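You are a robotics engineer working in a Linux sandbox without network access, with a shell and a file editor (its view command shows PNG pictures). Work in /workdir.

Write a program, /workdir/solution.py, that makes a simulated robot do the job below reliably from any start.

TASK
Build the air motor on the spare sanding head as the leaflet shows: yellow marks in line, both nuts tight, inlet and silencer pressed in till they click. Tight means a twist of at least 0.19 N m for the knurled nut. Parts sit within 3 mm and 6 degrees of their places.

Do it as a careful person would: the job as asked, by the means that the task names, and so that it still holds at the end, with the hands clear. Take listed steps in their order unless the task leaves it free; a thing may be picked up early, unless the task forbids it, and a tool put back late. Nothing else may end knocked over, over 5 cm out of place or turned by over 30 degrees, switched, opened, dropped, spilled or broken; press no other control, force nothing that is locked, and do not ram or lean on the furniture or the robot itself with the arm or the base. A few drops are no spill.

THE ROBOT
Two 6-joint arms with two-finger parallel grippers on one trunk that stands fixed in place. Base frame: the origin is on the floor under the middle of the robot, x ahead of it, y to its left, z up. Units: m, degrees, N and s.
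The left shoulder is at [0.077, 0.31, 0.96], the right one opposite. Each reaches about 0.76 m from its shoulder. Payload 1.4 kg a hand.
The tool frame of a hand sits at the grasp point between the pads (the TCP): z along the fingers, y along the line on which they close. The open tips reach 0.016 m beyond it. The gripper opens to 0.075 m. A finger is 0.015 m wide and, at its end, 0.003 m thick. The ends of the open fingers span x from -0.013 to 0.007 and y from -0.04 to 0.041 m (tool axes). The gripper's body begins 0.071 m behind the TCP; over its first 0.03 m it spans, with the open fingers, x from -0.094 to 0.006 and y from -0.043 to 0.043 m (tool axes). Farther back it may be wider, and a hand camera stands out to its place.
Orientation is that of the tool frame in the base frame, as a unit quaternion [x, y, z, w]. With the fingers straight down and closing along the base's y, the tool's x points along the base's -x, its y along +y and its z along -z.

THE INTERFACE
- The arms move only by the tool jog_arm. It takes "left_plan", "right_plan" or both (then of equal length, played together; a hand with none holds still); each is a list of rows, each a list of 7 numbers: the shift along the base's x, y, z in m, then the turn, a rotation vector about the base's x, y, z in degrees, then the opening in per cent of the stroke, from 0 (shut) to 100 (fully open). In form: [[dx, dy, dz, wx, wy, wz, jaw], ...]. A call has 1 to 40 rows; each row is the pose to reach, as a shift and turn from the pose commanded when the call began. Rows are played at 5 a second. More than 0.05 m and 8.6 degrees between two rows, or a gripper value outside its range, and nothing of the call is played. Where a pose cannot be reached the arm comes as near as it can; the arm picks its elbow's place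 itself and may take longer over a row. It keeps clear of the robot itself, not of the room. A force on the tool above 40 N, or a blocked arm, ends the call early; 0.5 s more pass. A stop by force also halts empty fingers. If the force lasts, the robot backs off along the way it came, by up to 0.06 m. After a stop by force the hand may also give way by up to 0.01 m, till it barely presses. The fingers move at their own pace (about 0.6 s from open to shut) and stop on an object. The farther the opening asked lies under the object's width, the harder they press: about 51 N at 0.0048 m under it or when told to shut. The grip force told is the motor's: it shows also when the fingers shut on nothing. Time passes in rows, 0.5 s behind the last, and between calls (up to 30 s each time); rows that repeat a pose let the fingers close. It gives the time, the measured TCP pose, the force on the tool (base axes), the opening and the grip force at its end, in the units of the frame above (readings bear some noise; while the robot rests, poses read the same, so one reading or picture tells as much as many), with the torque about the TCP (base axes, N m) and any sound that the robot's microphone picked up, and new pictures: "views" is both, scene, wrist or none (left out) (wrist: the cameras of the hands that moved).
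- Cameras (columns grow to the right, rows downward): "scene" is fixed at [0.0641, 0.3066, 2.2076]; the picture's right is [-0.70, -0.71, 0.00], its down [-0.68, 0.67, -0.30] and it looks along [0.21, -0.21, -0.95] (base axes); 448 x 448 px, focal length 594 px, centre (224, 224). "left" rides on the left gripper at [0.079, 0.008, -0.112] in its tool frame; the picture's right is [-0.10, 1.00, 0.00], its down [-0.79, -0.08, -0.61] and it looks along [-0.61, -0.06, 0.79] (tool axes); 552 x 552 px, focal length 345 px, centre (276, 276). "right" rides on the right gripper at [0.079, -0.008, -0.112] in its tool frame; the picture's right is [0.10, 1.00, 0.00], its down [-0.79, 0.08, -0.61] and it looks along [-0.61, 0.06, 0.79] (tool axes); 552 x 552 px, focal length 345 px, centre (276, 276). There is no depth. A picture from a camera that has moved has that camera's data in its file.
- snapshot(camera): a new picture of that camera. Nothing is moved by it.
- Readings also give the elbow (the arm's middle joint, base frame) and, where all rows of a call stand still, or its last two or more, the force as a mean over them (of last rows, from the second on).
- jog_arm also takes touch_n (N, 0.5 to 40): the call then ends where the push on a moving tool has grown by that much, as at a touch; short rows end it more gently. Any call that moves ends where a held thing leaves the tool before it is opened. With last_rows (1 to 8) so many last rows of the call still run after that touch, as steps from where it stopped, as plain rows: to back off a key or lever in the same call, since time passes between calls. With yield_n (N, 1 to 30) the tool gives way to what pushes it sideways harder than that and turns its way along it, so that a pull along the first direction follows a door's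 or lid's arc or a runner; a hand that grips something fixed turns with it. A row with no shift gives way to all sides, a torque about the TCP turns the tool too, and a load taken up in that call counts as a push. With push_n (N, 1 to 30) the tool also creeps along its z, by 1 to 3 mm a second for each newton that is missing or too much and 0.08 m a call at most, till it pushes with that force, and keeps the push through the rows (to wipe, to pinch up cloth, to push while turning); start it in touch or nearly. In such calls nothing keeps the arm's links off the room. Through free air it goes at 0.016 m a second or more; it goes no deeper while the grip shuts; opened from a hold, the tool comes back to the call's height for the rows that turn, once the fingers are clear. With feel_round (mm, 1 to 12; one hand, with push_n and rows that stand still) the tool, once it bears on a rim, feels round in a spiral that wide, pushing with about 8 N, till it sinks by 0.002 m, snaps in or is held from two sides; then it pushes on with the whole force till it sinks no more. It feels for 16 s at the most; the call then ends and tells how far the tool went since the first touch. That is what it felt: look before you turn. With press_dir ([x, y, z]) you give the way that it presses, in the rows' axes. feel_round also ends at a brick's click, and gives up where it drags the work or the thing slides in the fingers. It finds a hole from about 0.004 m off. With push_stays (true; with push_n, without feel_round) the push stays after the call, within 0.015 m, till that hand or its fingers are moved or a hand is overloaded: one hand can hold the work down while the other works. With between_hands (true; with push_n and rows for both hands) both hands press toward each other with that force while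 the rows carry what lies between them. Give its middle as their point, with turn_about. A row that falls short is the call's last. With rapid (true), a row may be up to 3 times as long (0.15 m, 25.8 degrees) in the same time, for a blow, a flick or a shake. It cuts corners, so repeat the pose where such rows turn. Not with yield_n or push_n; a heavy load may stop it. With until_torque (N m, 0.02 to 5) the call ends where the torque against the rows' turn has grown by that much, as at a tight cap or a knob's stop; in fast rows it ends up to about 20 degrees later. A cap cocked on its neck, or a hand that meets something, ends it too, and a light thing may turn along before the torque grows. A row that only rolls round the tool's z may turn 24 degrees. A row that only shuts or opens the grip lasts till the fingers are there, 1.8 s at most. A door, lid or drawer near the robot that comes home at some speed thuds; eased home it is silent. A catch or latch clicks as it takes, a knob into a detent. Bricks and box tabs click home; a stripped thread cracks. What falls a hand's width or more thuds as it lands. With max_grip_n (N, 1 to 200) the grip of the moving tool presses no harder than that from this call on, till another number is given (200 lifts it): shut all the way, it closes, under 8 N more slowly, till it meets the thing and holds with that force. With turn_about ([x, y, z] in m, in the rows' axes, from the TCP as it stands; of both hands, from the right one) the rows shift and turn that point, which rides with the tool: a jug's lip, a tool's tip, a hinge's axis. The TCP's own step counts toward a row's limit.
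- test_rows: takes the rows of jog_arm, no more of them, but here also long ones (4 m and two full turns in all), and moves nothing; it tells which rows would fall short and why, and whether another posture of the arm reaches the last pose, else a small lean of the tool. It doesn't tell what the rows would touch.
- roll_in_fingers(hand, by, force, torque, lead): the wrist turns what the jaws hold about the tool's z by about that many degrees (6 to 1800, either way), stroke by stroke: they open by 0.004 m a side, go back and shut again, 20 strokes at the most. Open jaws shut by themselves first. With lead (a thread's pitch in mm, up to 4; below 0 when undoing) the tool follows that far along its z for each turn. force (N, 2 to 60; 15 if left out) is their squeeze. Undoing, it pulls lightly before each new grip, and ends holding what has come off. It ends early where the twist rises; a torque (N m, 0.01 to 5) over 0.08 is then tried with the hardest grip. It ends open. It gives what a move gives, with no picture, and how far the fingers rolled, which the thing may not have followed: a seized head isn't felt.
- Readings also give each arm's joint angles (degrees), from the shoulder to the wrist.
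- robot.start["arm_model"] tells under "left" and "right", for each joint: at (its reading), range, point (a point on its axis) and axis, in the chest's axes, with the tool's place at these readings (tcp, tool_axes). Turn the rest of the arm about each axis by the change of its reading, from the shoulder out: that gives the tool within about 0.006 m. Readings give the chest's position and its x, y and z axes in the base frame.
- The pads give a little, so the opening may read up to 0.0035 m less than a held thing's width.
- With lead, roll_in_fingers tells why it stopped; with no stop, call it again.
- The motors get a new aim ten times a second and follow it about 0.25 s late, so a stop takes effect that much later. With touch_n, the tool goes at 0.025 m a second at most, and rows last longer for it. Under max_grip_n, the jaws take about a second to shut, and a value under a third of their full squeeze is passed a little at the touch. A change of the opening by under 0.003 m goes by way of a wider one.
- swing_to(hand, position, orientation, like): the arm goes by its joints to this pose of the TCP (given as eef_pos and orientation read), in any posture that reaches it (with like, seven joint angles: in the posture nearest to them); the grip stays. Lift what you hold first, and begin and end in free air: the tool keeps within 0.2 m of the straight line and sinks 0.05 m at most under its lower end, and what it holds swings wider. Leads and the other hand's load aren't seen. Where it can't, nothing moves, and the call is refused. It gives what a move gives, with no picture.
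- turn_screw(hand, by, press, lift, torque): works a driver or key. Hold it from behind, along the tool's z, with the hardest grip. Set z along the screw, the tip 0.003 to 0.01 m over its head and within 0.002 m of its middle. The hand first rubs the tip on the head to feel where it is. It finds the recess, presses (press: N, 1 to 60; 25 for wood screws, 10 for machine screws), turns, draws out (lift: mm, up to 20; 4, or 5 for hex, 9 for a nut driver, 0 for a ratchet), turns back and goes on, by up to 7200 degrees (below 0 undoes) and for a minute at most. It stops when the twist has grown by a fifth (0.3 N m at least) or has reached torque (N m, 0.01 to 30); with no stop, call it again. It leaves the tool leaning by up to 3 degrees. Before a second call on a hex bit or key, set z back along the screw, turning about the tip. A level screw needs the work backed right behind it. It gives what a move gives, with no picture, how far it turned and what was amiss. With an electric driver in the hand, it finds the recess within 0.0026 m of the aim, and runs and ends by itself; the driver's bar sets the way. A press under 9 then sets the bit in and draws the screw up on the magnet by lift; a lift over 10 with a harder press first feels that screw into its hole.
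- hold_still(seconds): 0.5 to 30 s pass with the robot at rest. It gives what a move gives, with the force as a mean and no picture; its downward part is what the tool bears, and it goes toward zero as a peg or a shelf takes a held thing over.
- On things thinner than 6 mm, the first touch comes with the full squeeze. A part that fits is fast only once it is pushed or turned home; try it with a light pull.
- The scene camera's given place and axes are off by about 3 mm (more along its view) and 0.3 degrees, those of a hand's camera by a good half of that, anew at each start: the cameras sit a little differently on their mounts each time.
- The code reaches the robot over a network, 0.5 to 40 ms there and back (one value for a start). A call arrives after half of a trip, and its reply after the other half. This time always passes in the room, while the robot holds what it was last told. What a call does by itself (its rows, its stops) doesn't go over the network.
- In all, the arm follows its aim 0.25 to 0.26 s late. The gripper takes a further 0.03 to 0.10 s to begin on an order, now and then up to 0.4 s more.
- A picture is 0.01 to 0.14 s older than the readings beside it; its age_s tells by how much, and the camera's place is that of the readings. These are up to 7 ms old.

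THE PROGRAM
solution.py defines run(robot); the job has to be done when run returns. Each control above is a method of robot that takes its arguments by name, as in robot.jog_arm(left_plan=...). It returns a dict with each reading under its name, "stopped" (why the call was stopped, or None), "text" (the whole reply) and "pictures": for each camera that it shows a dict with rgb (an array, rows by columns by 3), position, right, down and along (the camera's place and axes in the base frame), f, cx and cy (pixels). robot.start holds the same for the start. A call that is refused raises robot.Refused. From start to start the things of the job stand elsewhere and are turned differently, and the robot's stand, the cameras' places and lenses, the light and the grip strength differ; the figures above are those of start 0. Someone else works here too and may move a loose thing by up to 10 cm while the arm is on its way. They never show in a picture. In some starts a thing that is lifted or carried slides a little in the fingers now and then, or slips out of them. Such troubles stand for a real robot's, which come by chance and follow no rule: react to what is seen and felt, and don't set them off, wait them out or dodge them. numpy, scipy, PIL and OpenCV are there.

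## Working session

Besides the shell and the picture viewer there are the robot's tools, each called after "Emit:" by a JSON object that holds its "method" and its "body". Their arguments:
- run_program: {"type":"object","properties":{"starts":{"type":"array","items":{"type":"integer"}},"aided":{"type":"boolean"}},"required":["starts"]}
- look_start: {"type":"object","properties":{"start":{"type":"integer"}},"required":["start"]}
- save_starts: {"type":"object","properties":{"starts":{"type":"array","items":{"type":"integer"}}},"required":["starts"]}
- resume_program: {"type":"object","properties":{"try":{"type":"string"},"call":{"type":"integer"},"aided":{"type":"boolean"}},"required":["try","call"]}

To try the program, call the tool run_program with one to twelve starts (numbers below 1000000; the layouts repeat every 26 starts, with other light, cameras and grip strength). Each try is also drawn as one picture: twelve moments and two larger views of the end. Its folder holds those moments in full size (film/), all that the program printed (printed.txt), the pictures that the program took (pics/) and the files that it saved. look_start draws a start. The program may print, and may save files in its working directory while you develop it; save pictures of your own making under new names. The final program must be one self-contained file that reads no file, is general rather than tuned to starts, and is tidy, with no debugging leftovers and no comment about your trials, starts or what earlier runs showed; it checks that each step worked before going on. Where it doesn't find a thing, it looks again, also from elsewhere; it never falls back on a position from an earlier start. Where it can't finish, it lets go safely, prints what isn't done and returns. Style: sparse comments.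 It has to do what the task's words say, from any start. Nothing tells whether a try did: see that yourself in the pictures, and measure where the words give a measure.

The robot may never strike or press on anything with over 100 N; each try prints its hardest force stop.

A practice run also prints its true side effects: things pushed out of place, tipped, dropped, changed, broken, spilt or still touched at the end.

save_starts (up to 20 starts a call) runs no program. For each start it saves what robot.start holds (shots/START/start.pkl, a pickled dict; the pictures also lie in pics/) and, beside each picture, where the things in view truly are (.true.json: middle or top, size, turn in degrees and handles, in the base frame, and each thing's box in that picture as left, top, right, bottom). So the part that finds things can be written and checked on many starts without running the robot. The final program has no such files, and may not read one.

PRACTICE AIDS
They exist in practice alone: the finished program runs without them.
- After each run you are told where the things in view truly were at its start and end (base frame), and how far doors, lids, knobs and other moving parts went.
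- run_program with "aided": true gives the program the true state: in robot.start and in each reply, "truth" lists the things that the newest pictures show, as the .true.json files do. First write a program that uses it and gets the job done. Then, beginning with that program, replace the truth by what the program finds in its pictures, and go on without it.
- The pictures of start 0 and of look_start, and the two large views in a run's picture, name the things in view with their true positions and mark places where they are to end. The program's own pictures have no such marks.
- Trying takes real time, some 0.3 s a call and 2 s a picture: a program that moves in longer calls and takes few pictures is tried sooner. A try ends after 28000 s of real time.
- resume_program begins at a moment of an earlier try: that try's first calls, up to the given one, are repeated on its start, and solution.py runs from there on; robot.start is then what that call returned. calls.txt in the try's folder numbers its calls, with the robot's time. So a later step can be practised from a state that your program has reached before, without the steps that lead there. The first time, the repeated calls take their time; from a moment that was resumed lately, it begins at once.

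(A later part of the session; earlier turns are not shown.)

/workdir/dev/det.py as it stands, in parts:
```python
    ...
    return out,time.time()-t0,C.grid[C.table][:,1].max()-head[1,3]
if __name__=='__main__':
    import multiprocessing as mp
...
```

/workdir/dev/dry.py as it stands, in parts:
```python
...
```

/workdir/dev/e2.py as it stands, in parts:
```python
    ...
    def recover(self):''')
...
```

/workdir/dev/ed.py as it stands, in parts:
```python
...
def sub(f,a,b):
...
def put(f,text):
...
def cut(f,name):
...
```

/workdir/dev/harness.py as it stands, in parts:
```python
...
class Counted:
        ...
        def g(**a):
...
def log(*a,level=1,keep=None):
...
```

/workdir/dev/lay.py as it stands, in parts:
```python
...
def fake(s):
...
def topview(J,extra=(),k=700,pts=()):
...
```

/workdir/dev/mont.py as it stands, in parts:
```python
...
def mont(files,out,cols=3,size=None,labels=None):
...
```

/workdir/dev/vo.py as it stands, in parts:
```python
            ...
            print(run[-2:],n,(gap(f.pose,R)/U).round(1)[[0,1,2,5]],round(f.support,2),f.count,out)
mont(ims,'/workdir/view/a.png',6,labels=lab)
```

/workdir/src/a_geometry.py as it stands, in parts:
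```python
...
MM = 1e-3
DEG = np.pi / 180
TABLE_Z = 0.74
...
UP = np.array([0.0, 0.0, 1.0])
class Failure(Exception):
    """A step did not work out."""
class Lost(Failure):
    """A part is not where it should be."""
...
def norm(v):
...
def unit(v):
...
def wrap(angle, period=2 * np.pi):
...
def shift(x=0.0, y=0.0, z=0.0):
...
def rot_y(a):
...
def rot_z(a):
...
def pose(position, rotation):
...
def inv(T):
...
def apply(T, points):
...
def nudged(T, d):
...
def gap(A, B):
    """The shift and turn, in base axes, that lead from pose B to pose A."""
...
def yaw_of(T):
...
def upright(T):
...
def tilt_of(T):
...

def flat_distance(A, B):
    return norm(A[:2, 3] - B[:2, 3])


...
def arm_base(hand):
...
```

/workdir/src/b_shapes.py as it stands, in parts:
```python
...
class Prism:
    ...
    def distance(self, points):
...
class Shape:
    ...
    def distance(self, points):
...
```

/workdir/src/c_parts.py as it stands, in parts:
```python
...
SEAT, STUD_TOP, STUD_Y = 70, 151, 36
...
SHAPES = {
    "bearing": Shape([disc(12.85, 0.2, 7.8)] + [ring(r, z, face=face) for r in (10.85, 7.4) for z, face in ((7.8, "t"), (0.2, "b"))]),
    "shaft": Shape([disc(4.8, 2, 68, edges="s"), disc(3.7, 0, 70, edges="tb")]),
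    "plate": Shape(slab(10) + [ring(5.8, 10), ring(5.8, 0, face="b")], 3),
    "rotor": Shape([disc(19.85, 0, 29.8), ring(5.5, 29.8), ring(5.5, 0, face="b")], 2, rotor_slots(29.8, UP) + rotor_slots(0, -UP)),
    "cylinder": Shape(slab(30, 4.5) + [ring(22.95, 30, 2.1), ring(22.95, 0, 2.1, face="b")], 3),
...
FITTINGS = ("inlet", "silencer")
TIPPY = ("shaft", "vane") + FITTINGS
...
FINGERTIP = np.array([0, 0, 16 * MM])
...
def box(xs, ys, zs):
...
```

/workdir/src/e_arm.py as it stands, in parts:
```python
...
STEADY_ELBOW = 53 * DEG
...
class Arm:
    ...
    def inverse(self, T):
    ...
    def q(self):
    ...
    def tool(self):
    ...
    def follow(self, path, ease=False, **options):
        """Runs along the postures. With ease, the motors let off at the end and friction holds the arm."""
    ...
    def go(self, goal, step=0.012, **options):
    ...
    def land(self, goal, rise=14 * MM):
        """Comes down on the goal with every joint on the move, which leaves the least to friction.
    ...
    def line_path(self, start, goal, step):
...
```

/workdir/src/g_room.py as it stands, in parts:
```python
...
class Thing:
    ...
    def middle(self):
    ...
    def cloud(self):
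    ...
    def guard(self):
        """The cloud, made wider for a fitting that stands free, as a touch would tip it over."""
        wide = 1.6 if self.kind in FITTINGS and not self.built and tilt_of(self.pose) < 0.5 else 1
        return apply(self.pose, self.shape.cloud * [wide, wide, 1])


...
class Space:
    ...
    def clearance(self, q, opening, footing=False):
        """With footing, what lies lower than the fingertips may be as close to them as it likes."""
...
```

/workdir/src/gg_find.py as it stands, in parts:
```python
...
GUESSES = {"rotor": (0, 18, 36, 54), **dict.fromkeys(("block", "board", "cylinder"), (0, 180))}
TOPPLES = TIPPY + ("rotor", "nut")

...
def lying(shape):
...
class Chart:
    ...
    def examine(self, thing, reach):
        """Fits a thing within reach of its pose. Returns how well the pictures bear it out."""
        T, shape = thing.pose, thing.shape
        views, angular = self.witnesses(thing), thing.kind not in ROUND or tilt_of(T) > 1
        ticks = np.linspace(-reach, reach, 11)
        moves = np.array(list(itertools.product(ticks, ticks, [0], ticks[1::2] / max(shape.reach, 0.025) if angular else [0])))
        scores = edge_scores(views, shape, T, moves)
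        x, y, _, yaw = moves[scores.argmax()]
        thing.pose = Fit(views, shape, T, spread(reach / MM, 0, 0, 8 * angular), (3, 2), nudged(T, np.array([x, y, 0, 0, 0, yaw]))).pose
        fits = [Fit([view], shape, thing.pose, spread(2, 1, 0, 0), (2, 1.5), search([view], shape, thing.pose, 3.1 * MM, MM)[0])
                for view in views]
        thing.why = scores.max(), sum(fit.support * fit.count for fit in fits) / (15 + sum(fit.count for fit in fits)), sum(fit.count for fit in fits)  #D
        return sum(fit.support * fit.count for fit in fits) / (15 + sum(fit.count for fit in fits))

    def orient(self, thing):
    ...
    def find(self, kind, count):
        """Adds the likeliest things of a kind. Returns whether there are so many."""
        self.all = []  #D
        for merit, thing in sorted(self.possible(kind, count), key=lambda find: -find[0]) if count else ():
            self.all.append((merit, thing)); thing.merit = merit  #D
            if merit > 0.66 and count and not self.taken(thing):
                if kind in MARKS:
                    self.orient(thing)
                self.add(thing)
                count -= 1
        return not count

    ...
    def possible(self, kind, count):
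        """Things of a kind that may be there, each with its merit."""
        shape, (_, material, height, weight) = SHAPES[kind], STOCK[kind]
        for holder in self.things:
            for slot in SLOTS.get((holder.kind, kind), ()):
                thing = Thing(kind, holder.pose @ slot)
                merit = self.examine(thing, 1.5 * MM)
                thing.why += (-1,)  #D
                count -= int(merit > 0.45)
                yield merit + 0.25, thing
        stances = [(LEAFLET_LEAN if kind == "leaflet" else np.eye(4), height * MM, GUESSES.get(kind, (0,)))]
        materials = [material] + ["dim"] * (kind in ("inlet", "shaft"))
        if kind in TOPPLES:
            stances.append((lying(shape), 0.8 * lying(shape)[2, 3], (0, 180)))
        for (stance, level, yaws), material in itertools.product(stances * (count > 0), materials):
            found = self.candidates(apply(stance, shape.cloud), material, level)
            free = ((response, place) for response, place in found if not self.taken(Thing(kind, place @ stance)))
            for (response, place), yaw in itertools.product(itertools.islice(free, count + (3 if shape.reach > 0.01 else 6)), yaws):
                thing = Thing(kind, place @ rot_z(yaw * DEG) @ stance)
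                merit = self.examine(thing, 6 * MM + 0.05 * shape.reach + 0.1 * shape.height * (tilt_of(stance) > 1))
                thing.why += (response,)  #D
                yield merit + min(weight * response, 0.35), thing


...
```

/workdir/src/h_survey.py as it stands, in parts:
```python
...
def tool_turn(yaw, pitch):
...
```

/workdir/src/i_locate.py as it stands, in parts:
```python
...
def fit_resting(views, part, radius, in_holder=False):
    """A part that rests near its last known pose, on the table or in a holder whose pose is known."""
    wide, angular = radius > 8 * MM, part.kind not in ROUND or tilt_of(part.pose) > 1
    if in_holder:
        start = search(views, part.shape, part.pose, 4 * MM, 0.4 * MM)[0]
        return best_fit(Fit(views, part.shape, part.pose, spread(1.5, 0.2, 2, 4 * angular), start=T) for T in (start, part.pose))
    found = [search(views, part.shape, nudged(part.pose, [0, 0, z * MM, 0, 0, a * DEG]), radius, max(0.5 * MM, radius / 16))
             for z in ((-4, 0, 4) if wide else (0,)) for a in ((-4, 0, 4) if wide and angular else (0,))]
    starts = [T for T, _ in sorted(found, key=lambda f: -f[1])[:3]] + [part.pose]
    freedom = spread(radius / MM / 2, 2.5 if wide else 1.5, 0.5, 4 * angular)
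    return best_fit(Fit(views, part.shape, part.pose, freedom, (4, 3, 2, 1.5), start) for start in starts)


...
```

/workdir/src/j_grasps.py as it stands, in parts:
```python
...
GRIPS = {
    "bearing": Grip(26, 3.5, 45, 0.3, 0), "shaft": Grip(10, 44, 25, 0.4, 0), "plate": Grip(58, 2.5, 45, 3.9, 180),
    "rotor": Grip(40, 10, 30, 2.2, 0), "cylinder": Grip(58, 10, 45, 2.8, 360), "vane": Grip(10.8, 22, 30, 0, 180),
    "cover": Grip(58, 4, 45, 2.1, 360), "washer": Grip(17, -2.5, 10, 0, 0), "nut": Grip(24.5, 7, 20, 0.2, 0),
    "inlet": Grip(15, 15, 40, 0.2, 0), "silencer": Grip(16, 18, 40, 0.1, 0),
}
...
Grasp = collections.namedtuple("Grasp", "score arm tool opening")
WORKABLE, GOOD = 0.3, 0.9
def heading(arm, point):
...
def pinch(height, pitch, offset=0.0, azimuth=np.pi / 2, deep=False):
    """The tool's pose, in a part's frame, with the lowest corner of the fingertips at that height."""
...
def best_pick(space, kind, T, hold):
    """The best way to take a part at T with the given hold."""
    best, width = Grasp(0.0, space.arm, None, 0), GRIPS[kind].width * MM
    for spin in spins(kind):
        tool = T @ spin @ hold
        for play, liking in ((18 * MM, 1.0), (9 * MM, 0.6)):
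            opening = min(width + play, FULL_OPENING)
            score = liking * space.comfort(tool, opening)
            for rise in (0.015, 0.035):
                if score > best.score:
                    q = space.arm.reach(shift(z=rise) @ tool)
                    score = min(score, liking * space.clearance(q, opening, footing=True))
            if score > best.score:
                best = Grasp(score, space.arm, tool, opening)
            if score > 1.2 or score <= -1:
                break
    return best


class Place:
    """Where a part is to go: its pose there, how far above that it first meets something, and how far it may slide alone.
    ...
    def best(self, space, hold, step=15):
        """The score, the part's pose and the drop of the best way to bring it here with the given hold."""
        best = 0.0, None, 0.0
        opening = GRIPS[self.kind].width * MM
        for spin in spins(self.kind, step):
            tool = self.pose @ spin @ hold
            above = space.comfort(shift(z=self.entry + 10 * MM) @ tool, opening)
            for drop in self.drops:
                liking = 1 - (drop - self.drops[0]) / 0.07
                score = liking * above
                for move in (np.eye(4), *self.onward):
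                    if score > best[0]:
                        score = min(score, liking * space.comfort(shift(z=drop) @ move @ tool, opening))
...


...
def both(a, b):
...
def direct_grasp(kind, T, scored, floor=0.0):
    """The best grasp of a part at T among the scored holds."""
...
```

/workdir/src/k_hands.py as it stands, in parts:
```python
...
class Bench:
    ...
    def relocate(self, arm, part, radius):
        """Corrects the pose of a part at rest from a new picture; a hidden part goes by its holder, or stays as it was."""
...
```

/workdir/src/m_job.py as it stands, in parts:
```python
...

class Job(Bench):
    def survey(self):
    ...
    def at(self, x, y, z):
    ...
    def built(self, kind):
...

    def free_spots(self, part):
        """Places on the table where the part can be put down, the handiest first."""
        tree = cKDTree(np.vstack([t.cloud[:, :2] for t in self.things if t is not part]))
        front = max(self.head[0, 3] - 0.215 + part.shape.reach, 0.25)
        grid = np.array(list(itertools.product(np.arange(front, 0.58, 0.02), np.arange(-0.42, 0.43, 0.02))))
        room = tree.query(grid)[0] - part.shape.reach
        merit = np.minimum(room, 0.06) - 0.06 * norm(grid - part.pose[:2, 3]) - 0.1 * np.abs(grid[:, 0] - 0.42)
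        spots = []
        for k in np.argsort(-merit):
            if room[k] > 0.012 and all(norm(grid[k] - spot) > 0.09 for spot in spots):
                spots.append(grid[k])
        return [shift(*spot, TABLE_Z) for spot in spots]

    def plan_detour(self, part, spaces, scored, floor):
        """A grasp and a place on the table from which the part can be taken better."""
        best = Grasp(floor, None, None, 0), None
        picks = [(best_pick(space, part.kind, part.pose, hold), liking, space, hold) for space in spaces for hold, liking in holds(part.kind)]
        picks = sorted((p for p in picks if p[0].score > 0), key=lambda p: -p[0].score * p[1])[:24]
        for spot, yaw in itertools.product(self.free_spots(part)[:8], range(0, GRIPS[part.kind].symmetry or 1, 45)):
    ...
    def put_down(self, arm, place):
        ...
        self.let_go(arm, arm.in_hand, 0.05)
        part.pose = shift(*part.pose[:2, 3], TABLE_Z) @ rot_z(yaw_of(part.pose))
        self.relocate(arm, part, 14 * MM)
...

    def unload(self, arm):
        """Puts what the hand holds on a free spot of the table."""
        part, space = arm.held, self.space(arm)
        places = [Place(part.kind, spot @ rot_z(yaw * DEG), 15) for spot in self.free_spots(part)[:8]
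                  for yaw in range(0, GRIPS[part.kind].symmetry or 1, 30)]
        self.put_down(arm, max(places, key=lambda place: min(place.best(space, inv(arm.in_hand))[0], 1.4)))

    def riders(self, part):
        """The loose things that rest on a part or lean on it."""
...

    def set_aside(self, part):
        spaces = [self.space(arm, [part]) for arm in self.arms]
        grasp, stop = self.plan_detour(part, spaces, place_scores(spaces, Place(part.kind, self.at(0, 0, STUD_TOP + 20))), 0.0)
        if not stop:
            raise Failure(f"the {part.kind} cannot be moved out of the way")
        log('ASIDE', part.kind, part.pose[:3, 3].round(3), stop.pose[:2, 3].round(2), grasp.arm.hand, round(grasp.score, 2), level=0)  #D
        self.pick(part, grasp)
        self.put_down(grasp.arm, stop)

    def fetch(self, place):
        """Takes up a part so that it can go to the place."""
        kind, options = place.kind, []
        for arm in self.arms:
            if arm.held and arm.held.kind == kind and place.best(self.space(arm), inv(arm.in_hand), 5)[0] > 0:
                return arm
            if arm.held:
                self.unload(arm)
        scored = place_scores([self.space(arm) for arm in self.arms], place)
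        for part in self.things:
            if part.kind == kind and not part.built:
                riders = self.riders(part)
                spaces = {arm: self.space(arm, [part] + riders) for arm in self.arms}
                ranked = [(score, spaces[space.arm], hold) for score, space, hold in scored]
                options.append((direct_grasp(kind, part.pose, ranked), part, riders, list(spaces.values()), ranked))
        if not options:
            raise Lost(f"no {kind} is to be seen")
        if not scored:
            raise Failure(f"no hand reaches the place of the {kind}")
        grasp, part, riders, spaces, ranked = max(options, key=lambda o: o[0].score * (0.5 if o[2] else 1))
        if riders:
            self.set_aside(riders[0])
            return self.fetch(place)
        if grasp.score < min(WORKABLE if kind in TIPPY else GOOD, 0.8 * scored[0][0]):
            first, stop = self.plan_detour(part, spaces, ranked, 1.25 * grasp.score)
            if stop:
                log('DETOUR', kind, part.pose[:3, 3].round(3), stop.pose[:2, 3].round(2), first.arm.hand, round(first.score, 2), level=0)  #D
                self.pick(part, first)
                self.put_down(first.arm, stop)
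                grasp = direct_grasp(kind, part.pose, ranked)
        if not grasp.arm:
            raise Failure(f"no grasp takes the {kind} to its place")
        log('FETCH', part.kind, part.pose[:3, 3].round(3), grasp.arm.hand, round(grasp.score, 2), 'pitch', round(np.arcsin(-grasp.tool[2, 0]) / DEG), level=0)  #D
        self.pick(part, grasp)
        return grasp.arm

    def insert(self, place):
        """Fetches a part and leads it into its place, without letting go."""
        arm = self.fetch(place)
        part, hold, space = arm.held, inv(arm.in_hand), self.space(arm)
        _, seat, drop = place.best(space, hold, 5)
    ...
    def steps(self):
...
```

Emit:
{"method": "resume_program", "body": {"try": "031_start40", "call": 68, "aided": true}}

```text
start 40: the program ran to its end; ended at 126 s after 38 calls; force stops 1, the hardest at 40 N; side effects: none; picture: runs/034_start40/film.png
truly, at the start (base frame, m): ball bearing middle [0.367, 0.139, 0.744], turned -101.0 degrees; ball bearing middle [0.384, -0.119, 0.744], turned -120.0 degrees; motor shaft middle [0.64, 0.25, 0.781], turned -91.0 degrees; end plate middle [0.406, 0.238, 0.745], turned 94.0 degrees; end plate middle [0.411, -0.198, 0.745], turned 1.0 degrees; rotor middle [0.367, 0.35, 0.755], turned 28.0 degrees; motor cylinder middle [0.802, 0.337, 0.755], turned 90.0 degrees; vane middle [0.601, 0.3, 0.761], turned -91.0 degrees; vane middle [0.633, 0.299, 0.761], turned -91.0 degrees; vane middle [0.665, 0.299, 0.761], turned -91.0 degrees; motor cover middle [0.556, -0.149, 0.754], turned 175.0 degrees; washer middle [0.549, -0.241, 0.757], turned -92.0 degrees; washer middle [0.547, -0.285, 0.757], turned -92.0 degrees; knurled nut middle [0.389, -0.115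, 0.757], turned 90.0 degrees; knurled nut middle [0.47, -0.113, 0.749], turned 108.0 degrees; air inlet middle [0.473, -0.357, 0.762], turned -112.0 degrees
truly, at the end (base frame, m): ball bearing middle [0.367, 0.139, 0.744], turned -101.0 degrees; ball bearing middle [0.384, -0.119, 0.744], turned -120.0 degrees; motor shaft middle [0.64, 0.25, 0.781], turned -91.0 degrees; end plate middle [0.406, 0.238, 0.745], turned 94.0 degrees; end plate middle [0.411, -0.198, 0.745], turned 1.0 degrees; rotor middle [0.367, 0.35, 0.755], turned 28.0 degrees; motor cylinder middle [0.801, 0.338, 0.755], turned 91.0 degrees; motor cover middle [0.556, -0.149, 0.754], turned 175.0 degrees; washer middle [0.549, -0.241, 0.757], turned -92.0 degrees; washer middle [0.547, -0.285, 0.757], turned -92.0 degrees; knurled nut middle [0.389, -0.115, 0.757], turned 90.0 degrees; knurled nut middle [0.47, -0.113, 0.749], turned 108.0 degrees; air inlet middle [0.473, -0.357, 0.762], turned -112.0 degrees; silencer middle [0.595, -0.383, 0.764], turned -83.0 degrees; vane block middle [0.6, 0.278, 0.754], turned -91.0 degrees; leaflet middle [0.846, -0.006, 0.873], turned -94.0 degrees
76 3 60 -100 [  7.  76.  60. -14.   7. 104.] land [1. 1. 4.] [-0.  1. -2.] [-33.   8. -20.] [-22.  11.   0.] [ 4.3  0.5 -1.4] (array([0.801, 0.338, 0.74 ]), -179)
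84 6 60 -100 [  7.  75.  61. -15.   7. 104.] land [-0.  2.  5.] [-1.  2. -2.] [-37.   5. -30.] [-22.  11.   0.] [ 4.1 -0.5  1.3] (array([0.801, 0.338, 0.74 ]), -179)
94 10 60 -100 [  7.  75.  61. -15.   7. 104.] land [ 1. -0.  6.] [-1. -0.  4.] [-36.   2. -31.] [-22.  11.   0.] [ 1.7 -0.9  6. ] (array([0.801, 0.338, 0.74 ]), -179)
106 14 60 -100 [  7.  75.  61. -15.   7. 104.] land [0. 1. 6.] [-0.  1.  6.] [-33.   1. -24.] [-22.  11.   0.] [-0.7 -1.  -0.1] (array([0.801, 0.338, 0.74 ]), -179)
```

```bash
cd /workdir/dev; cat > e3.py <<'E'
from ed import *
put('j','''
def spins(kind, T, arm, step=15):
    """The turns about a part's axis that leave it as it is; for a round part they set out from the arm's heading."""
    if toppled(T):
        return [np.eye(4)]
    first = 0 if GRIPS[kind].symmetry else heading(arm, T[:3, 3]) - yaw_of(T)
    return [rot_z(first + a * DEG) for a in range(0, 360, GRIPS[kind].symmetry or step)]
''')
sub('a','''def flat_distance''','''def toppled(T):
    return bool(T[2, 2] < 0.5)


def flat_distance''')
put('j','''
def holds(kind, lies=False):
    """Ways to hold a part that stands or lies, each with a factor that tells how well it is liked."""
    grip = GRIPS[kind]
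    if lies:
        stance = lying(SHAPES[kind])
        _, y, z = apply(stance, (grip.height + 3) * MM * UP)
        return [(inv(stance) @ pinch(max(z - 6 * MM, 0.2 * MM), pitch * DEG, y, azimuth * DEG), 1 - abs(pitch) / 300)
                for pitch in range(-35, 46, 5) for azimuth in (90, -90)]
    offsets = (0, -10, 10, -20, 20) if grip.width > 50 else (0,)
    azimuths = (90, -90) if grip.symmetry == 360 else (90,)
    lifts = (0, 6) if kind in FITTINGS + ("rotor", "cylinder") else (0,)
    deep = SHAPES[kind].height > (grip.height + 15) * MM
    return [(pinch((grip.height + lift) * MM, pitch * DEG, offset * MM, azimuth * DEG, deep),
             (1 - (offset / 32) ** 2 - abs(pitch) / 300) * (1 - lift / 24))
            for pitch, offset, azimuth, lift in itertools.product(range(-40, 61, 5), offsets, azimuths, lifts)]
''')
sub('j','for spin in spins(kind):','for spin in spins(kind, T, space.arm):')
sub('j','spins(self.kind, step)','spins(self.kind, self.pose, space.arm, step)')
put('j','''
def place_scores(spaces, place, lies=False):
    """The holds that can bring a part to the place, the best first: (score, space, hold)."""
    scored = [(liking * place.best(space, hold)[0], space, hold) for space in spaces for hold, liking in holds(place.kind, lies)]
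    return sorted((s for s in scored if s[0] > WORKABLE), key=lambda s: -s[0])
''')
open('/workdir/src/jj_rake.py','w').write('''# ---------------------------------------------------------------- drawing far parts nearer

RAKE_REACH, RAKE_GAP, SUPPORT_RADIUS = 0.762, 9 * MM, 0.035


def distance_from(arm, point):
    return norm((point - arm_base(arm.hand))[:2])


def graspable(space, kind, T, floor):
    return any(liking * best_pick(space, kind, T, hold).score > floor for hold, liking in holds(kind, toppled(T)))


def rake_goal(space, part, room):
    """The nearest pose in which the part can be grasped, with a clear lane to it."""
    here, half_width = part.pose[:3, 3], GRIPS[part.kind].width / 2 * MM
    for step in sorted(box(range(-200, 41, 15), range(-195, 200, 15), (0,)), key=norm):
        T = shift(*(here + step)) @ rot_z(heading(space.arm, here + step) + np.pi / 2)
        if (distance_from(space.arm, here + step) < 0.635 and room(here + np.outer(np.linspace(0.2, 1, 9), step)) > half_width + 0.012
                and room(apply(T, part.shape.cloud[::9])) > 0.015 and graspable(space, part.kind, T, 1.0)):
            return T
    raise Failure(f"there is no room to draw the {part.kind} nearer")


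def pulls(arm, part, goal, room):
    """Straight pulls (from, to) against the part's rims; those come first that slide it nearest to the goal."""
    outline, normals = part.shape.solids[0].outline(9 * MM)
    hooks = [(point, normal, 0.06) for point, normal in zip(outline, normals)]
    for bore in (p for p in part.shape.prisms if not p.solid and p.radius > 0.02 and p.z0 > 0):
        hooks += [(point, -normal, 0.12) for point, normal in zip(*bore.outline(6 * MM))]
    found, out = [], unit((part.pose[:3, 3] - arm_base(arm.hand)) * [1, 1, 0])
    tightest = min(0.01, room(apply(part.pose, outline)) - MM)
    for (point, normal, longest), angle in itertools.product(hooks, (-20, 0, 20)):
        T, start = part.pose, apply(part.pose, point + RAKE_GAP * normal)
        way = -(T @ rot_z(angle * DEG))[:3, :3] @ normal
        if way @ out > (0.3 if GRIPS[part.kind].symmetry else -0.6) or distance_from(arm, start) > RAKE_REACH:
            continue
        for length in np.arange(5 * MM, longest, 5 * MM):
            lever = T[:3, :3] @ point
            step = 5 * MM * (SUPPORT_RADIUS ** 2 * way + lever * (lever @ way)) / (SUPPORT_RADIUS ** 2 + lever @ lever)
            T = nudged(T, np.r_[step, np.cross(lever, step) / SUPPORT_RADIUS ** 2])
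            if way @ T[:3, :3] @ normal > -0.85 or room(apply(T, outline)) < tightest:
                break
            left = np.hypot(flat_distance(T, goal), 0.05 * wrap(yaw_of(T) - yaw_of(goal), np.pi) * bool(GRIPS[part.kind].symmetry))
            found.append((left, start, start + (RAKE_GAP + length) * way))
            pulls.ends[(*found[-1][2],)] = T  #D
    return [pull[1:] for pull in sorted(found, key=lambda pull: pull[0])]
pulls.ends = {}  #D


def rake_hold(space, points):
    """How the hand, lying on its side, reaches the far points with shut fingers as steeply as it can; None if it cannot."""
    best = 0.0, None
    for pitch, side, yaw in itertools.product(range(30, 71, 5), (1, -1), (12, -5, 30)):
        hold = tool_turn(heading(space.arm, points[0]) - side * yaw * DEG, pitch * DEG) @ rot_z(side * np.pi / 2) @ shift(*-FINGERTIP)
        postures = [space.arm.inverse(shift(*point) @ hold) for point in points]
        score = min(STEADY_ELBOW, *(q[2] for q in postures)) / DEG - pitch / 5
        if score > best[0] and min(map(space.arm.margin, postures)) > 0:
            clear = min(space.clearance(q, 0, footing=True) for q in postures)
            best = max(best, ((score + 20 * min(clear - 1.2, 0)) * (clear > 0.5), hold), key=lambda option: option[0])
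    return best[1]
''')
sub('m','''    def fetch(self, place):''','''    def rake(self, arm, part):
        """Hooks shut fingers over a rim of a part that is out of grasp, and slides it a step towards a better place."""
        space, tree = self.space(arm, [part]), cKDTree(np.vstack([t.guard[:, :2] for t in self.things if t is not part]))

        def room(points):
            return tree.query(points[:, :2])[0].min()

        level = max(part.shape.height - 8 * MM, 4 * MM) * UP
        for start, end in pulls(arm, part, rake_goal(space, part, room), room)[:300]:
            hold = rake_hold(space, np.linspace(start, end, 4) + level)
            if hold is not None:
                break
        else:
            raise Failure(f"the {part.kind} is out of reach")
        log('RAKE', part.kind, part.pose[:2, 3].round(3), round(yaw_of(part.pose) / DEG), start[:2].round(3), end[:2].round(3), (arm.inverse(shift(*(start + level)) @ hold) / DEG).round(), 'expect', pulls.ends[(*end,)][:2, 3].round(3), round(yaw_of(pulls.ends[(*end,)]) / DEG), level=0); self.expect = pulls.ends[(*end,)]  #D
        on_part = apply(inv(part.pose), [start + level, end + level])
        self.travel(arm, arm.reach(shift(*(start + level + 0.04 * UP)) @ hold), MM)
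        self.relocate(arm, part, 14 * MM)
        start, end = apply(upright(part.pose), on_part)
        arm.land(shift(*(start + 6 * MM * UP)) @ hold, 0.025)
        arm.force, arm.force_point = -4 * UP, FINGERTIP
        arm.follow([arm.reach(shift(*start) @ hold)] * 2 + arm.line_path(shift(*start) @ hold, shift(*end) @ hold, 4 * MM))
        arm.force = np.zeros(3)
        arm.go(shift(z=part.cloud[:, 2].max() + 0.03 - apply(arm.tool, FINGERTIP)[2]) @ arm.tool)
        self.recover()

    def fetch(self, place):''')
put('m','''
    def fetch(self, place):
        """Takes up a part so that it can go to the place; if need be, it is first freed, drawn nearer or put down another way."""
        kind = place.kind
        for arm in self.arms:
            if arm.held and arm.held.kind == kind and place.best(self.space(arm), inv(arm.in_hand), 5)[0] > 0:
                return arm
            if arm.held:
                self.unload(arm)
        scores = functools.lru_cache(None)(lambda lies: place_scores([self.space(arm) for arm in self.arms], place, lies))
        if not scores(False):
            raise Failure(f"no hand reaches the place of the {kind}")
        detours = 0
        for _ in range(14):
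            options = [Option(self, part, scores) for part in self.things if part.kind == kind and not part.built]
            if not options:
                raise Lost(f"no {kind} is to be seen")
            option = max(options, key=lambda o: o.urgency)
            part, grasp = option.part, option.grasp
            near = min(self.arms, key=lambda arm: distance_from(arm, part.middle))
            if option.riders:
                self.set_aside(option.riders[0])
                continue
            if distance_from(near, part.middle) > 0.54 and kind not in TIPPY and not graspable(option.spaces[near], kind, part.pose, 0.45):
                self.rake(near, part)
                continue
            if detours < 2 and grasp.score < min(WORKABLE if kind in TIPPY or detours else GOOD, 0.8 * scores(False)[0][0]):
                first, stop = self.plan_detour(option, 1.25 * grasp.score)
                if stop:
                    log('DETOUR', kind, part.pose[:3, 3].round(3), stop.pose[:2, 3].round(2), toppled(stop.pose), first.arm.hand, round(first.score, 2), level=0)  #D
                    self.pick(part, first)
                    self.put_down(first.arm, stop)
                    detours += 1
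                    continue
            if not grasp.arm:
                break
            log('FETCH', part.kind, part.pose[:3, 3].round(3), grasp.arm.hand, round(grasp.score, 2), 'pitch', round(np.arcsin(-grasp.tool[2, 0]) / DEG), level=0)  #D
            self.pick(part, grasp)
            return grasp.arm
        raise Failure(f"no grasp takes the {kind} to its place")
''')
sub('m','''class Job(Bench):''','''class Option:
    """A loose part as a candidate for a place; scores(lies) ranks the holds that reach that place."""

    def __init__(self, bench, part, scores):
        self.part, self.scores = part, scores
        self.riders = [t for t in bench.things if t.kind in GRIPS and not t.built and t.middle[2] > part.middle[2] + 3 * MM
                       and part.shape.distance(apply(inv(part.pose), t.cloud - 5 * MM * UP)).min() < -1.5 * MM]
        self.spaces = {arm: bench.space(arm, [part] + self.riders) for arm in bench.arms}
        self.grasp = self.grasp_at(part.pose)
        on_motor = part.middle[2] > bench.head[2, 3] + SEAT * MM
        self.urgency = self.grasp.score * (0.5 if self.riders else 1) + 2 * on_motor - 0.1 * part.pose[0, 3]

    def grasp_at(self, T):
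        return direct_grasp(self.part.kind, T, [(score, self.spaces[space.arm], hold) for score, space, hold in self.scores(toppled(T))])


class Job(Bench):''')
cut('m','riders')
put('m','''
    def set_aside(self, part):
        anywhere = Place(part.kind, self.at(0, 0, STUD_TOP + 20))
        scores = functools.lru_cache(None)(lambda lies: place_scores([self.space(arm) for arm in self.arms], anywhere, lies))
        grasp, stop = self.plan_detour(Option(self, part, scores), 0.0)
        if not stop:
            raise Failure(f"the {part.kind} cannot be moved out of the way")
        log('ASIDE', part.kind, part.pose[:3, 3].round(3), stop.pose[:2, 3].round(2), grasp.arm.hand, round(grasp.score, 2), level=0)  #D
        self.pick(part, grasp)
        self.put_down(grasp.arm, stop)
''')
put('m','''
    def plan_detour(self, option, floor):
        """A grasp and a place on the table from which the part can be taken better."""
        part, best = option.part, (Grasp(floor, None, None, 0), None)
        picks = [(best_pick(space, part.kind, part.pose, hold), liking, space, hold)
                 for space in option.spaces.values() for hold, liking in holds(part.kind, toppled(part.pose))]
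        picks = sorted((p for p in picks if p[0].score > 0), key=lambda p: -p[0].score * p[1])[:36]
        for place in self.free_places(part):
            there = Grasp(0.0, None, None, 0)
            for grasp, liking, space, hold in picks:
                if liking * both(grasp.score, 1.8) > max(there.score, best[0].score / 1.2):
                    score = liking * both(grasp.score, place.best(space, hold)[0])
                    there = max(there, grasp._replace(score=score), key=lambda g: g.score)
            if both(there.score, 2) > best[0].score:
                score = both(there.score, option.grasp_at(place.pose).score)
                if score > best[0].score:
                    best = there._replace(score=score), place
            if picks and best[0].score > min(1.4, picks[0][0].score):
                break
        return best
''')
put('m','''
    def free_spots(self, part):
        """Places on the table where the part can be put down, the handiest first; one that lay may lie again."""
        tree = cKDTree(np.vstack([t.cloud[:, :2] for t in self.things if t is not part]))
        stances, reach = [(rot_z(yaw * DEG)) for yaw in range(0, GRIPS[part.kind].symmetry or 1, 45)], part.shape.reach
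        if part.pose[2, 2] < 0.9:
            stances += [rot_z(yaw * DEG) @ lying(part.shape) for yaw in range(0, 360, 45)]
            reach = np.hypot(reach, part.shape.height / 2)
        front = max(self.head[0, 3] - 0.215 + reach, 0.25)
        grid = np.array(list(itertools.product(np.arange(front, 0.58, 0.02), np.arange(-0.42, 0.43, 0.02))))
        room = tree.query(grid)[0] - reach
        merit = np.minimum(room, 0.06) - 0.06 * norm(grid - part.pose[:2, 3]) - 0.1 * np.abs(grid[:, 0] - 0.42)
        spots = []
        for k in np.argsort(-merit):
            if room[k] > 0.012 and all(norm(grid[k] - spot) > 0.09 for spot in spots):
                spots.append(grid[k])
        return [Place(part.kind, shift(*spot, TABLE_Z) @ stance, 15) for spot in spots[:8] for stance in stances]
''')
sub('m','def free_spots','def free_places')
put('m','''
    def unload(self, arm):
        """Puts what the hand holds on a free spot of the table."""
        space, hold = self.space(arm), inv(arm.in_hand)
        self.put_down(arm, max(self.free_places(arm.held), key=lambda place: min(place.best(space, hold)[0], 1.4)))
''')
sub('m','part.pose = shift(*part.pose[:2, 3], TABLE_Z) @ rot_z(yaw_of(part.pose))','part.pose = nudged(seat, gap(part.pose, seat) * [1, 1, 0, 0, 0, 1])')
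sub('i','or tilt_of(part.pose) > 1','or toppled(part.pose)')
sub('gg','or tilt_of(T) > 1','or toppled(T)')
sub('gg','(tilt_of(stance) > 1)','toppled(stance)')
sub('g','tilt_of(self.pose) < 0.5','not toppled(self.pose)')
sub('gg','''                    self.orient(thing)
''','''                    self.orient(thing)
                if kind in REVERSIBLE and thing.pose[:2, 2] @ (thing.pose[:2, 3] - [0, np.copysign(0.2, thing.pose[1, 3])]) < -MM:
                    thing.pose = thing.pose @ shift(z=thing.shape.height) @ rot_y(np.pi)
''')
sub('gg','TOPPLES = TIPPY + ("rotor", "nut")','TOPPLES, REVERSIBLE = TIPPY + ("rotor", "nut"), ("shaft", "vane", "rotor")')
E
python3 e3.py; cat > plan.py <<'E'
"dry planning of all steps on true layouts"
from lay import *
import dry, lib
from dry import put_arm
OUT=[]
def lg(*a,level=1,keep=None):
    if a[0] in('RAKE','DETOUR','ASIDE') or a[0]=='FETCH' and a[4]<.75: OUT.append(' '.join(' '.join(str(x).split()) for x in (a if V else a[:2]+a[3:5]*(a[0]=='FETCH'))).replace('0.','.'))
lib.log=lg; V=os.environ.get('V')
def pick(s,part,g): g.arm.held=part; g.arm.in_hand=inv(g.tool)@part.pose
def put_down(s,arm,place): arm.held.pose=place.best(s.space(arm),inv(arm.in_hand),5)[1]; arm.held=None
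TR=[]
def travel(s,*a,**k): raise dry.Stop
_r=Job.rake
def rake(s,arm,part):
    try: _r(s,arm,part)
    except dry.Stop: part.pose=s.expect; TR.append(Thing(part.kind,part.pose))
def insert(s,place):
    arm=s.fetch(place); p=arm.held; p.pose=place.pose; p.built=True; arm.held=None
    if p.kind=='rotor': p.pose=p.pose@rot_z(-88*DEG)
    if p.kind=='vane':
        for t in s.built('rotor')+s.built('vane'): t.pose=place.onward[0]@t.pose
    raise dry.Stop
Job.pick,Job.put_down,Job.rake,Job.travel,Job.insert=pick,put_down,rake,travel,insert
def run_plan(J):
    OUT.clear(); TR.clear()
    for i,st in enumerate(J.steps()):
        try: st()
        except dry.Stop: pass
        except Failure as e: OUT.append(f'FAIL {i} {e}'); break
    return ('\n   ' if V else '; ').join(OUT)
if __name__=='__main__':
    ims=[]
    for s in [int(x) for x in sys.argv[1:]] or range(26):
        t=time.time(); r=run_plan(fake(s)); print(s,round(time.time()-t),r,flush=True); ims.append(topview(fake(s),TR,400))
    mont(ims,'/workdir/view/a.png',3)
E
V=1 python3 plan.py 21 25 4 16 14 23
```

```text
21 8 ASIDE silencer [ .369 -.293 .75 ] [ .32 -.42] right 1.9
   RAKE plate [.742 .222] 12 [.763 .169] [.75 .232] [-9. 85. 34. 18. 7. 97.] expect [.722 .271] 24
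   RAKE plate [.722 .271] 24 [.753 .224] [.727 .282] [-5. 77. 5. 9. 7. 97.] expect [.692 .314] 36
   RAKE plate [.692 .314] 36 [.725 .269] [.712 .312] [ -5. 7. 6. 11. -6. -98.] expect [.675 .342] 48
   RAKE plate [.675 .342] 48 [.672 .394] [.654 .379] [ 4. 61. 93. -23. 28. 111.] expect [.671 .334] 58
   FETCH plate [.671 .334 .74 ] left .59 pitch 45
   RAKE cover [ .607 -.253] -137 [ .616 -.207] [ .576 -.244] [ 3. 57. 115. -51. 33. 107.] expect [ .595 -.28 ] -107
25 7 DETOUR plate [.541 .116 .74 ] [.4 .16] False left 1.29
   DETOUR cover [ .515 -.254 .74 ] [ .5 -.26] False right 1.54
   RAKE nut [ .79 -.403] 82 [ .811 -.402] [ .747 -.405] [-7. 93. 32. -9. 1. 95.] expect [ .735 -.406] 82
   RAKE nut [ .735 -.406] 82 [ .755 -.413] [ .696 -.414] [-11. 76. 55. . -8. -97.] expect [ .686 -.405] 72
4 7 DETOUR cylinder [.555 .492 .74 ] [ .37 -.16] False left .74
   ASIDE inlet [ .473 -.206 .75 ] [ .41 -.16] right 1.86
   DETOUR plate [ .499 -.216 .74 ] [ .37 -.42] False right 1.01
   DETOUR cover [ .395 -.298 .74 ] [ .37 -.42] False right .97
   RAKE nut [ .742 -.328] -45 [ .763 -.332] [ .704 -.341] [ -4. 76. 55. . -8. -97.] expect [ .693 -.333] -55
16 7 DETOUR plate [ .352 -.289 .74 ] [ .39 -.16] False right 1.29
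   DETOUR cylinder [.524 .163 .74 ] [.39 .22] False left 1.41
   DETOUR plate [.315 .035 .74 ] [.35 .12] False left 1.34
   DETOUR cover [ .492 -.224 .74 ] [ .35 -.12] False right 1.34
14 2 RAKE cylinder [.802 .337] 180 [.786 .335] [.675 .36 ] [ 9. 84. 54. -27. -1. 86.] expect [.699 .353] 165
   RAKE cylinder [.699 .353] 165 [.729 .317] [.677 .33 ] [ -1. 69. 58. 14. -6. -98.] expect [.676 .371] 135
   FAIL 7 no vane is to be seen
23 9 RAKE rotor [.741 .223] -115 [.769 .216] [.712 .23 ] [ -8. 76. 57. -6. -9. -96.] expect [.692 .235] -115
   DETOUR plate [.312 .345 .74 ] [.31 .42] False left 1.55
```

```bash
cd /workdir; wc -l src/*.py; ls dev
```

```text
   179 src/a_geometry.py
   159 src/b_shapes.py
    82 src/c_parts.py
   180 src/d_vision.py
   289 src/e_arm.py
    84 src/f_head.py
   173 src/g_room.py
   196 src/gg_find.py
    93 src/h_survey.py
    93 src/i_locate.py
   150 src/j_grasps.py
    61 src/jj_rake.py
   265 src/k_hands.py
   398 src/m_job.py
  2402 total
base0.py
build.py
cal1.pkl
cal1.py
cal2.py
cal3.pkl
cal3.py
cal4.py
cal5.py
cal6.py
det.pkl
det.py
dr.py
dry.py
e1.py
e2.py
e3.py
e4.py
e5.py
e6.py
ed.py
exp_drag.py
far.py
fr.pkl
fr.py
g1.py
g2.py
g3.py
g4.py
harness.py
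heads.pkl
kin0.py
lay.py
layouts.pkl
lg
lib.py
main.py
mk.py
mont.py
nf.py
nf2.py
p1.py
p2.py
p3.py
plan.py
sh.py
show.py
sm.py
sv.py
t.py
t1.py
t2.py
vd.py
vo.py
vt.py
w.py
x1.py
x2.py
x3.py
```

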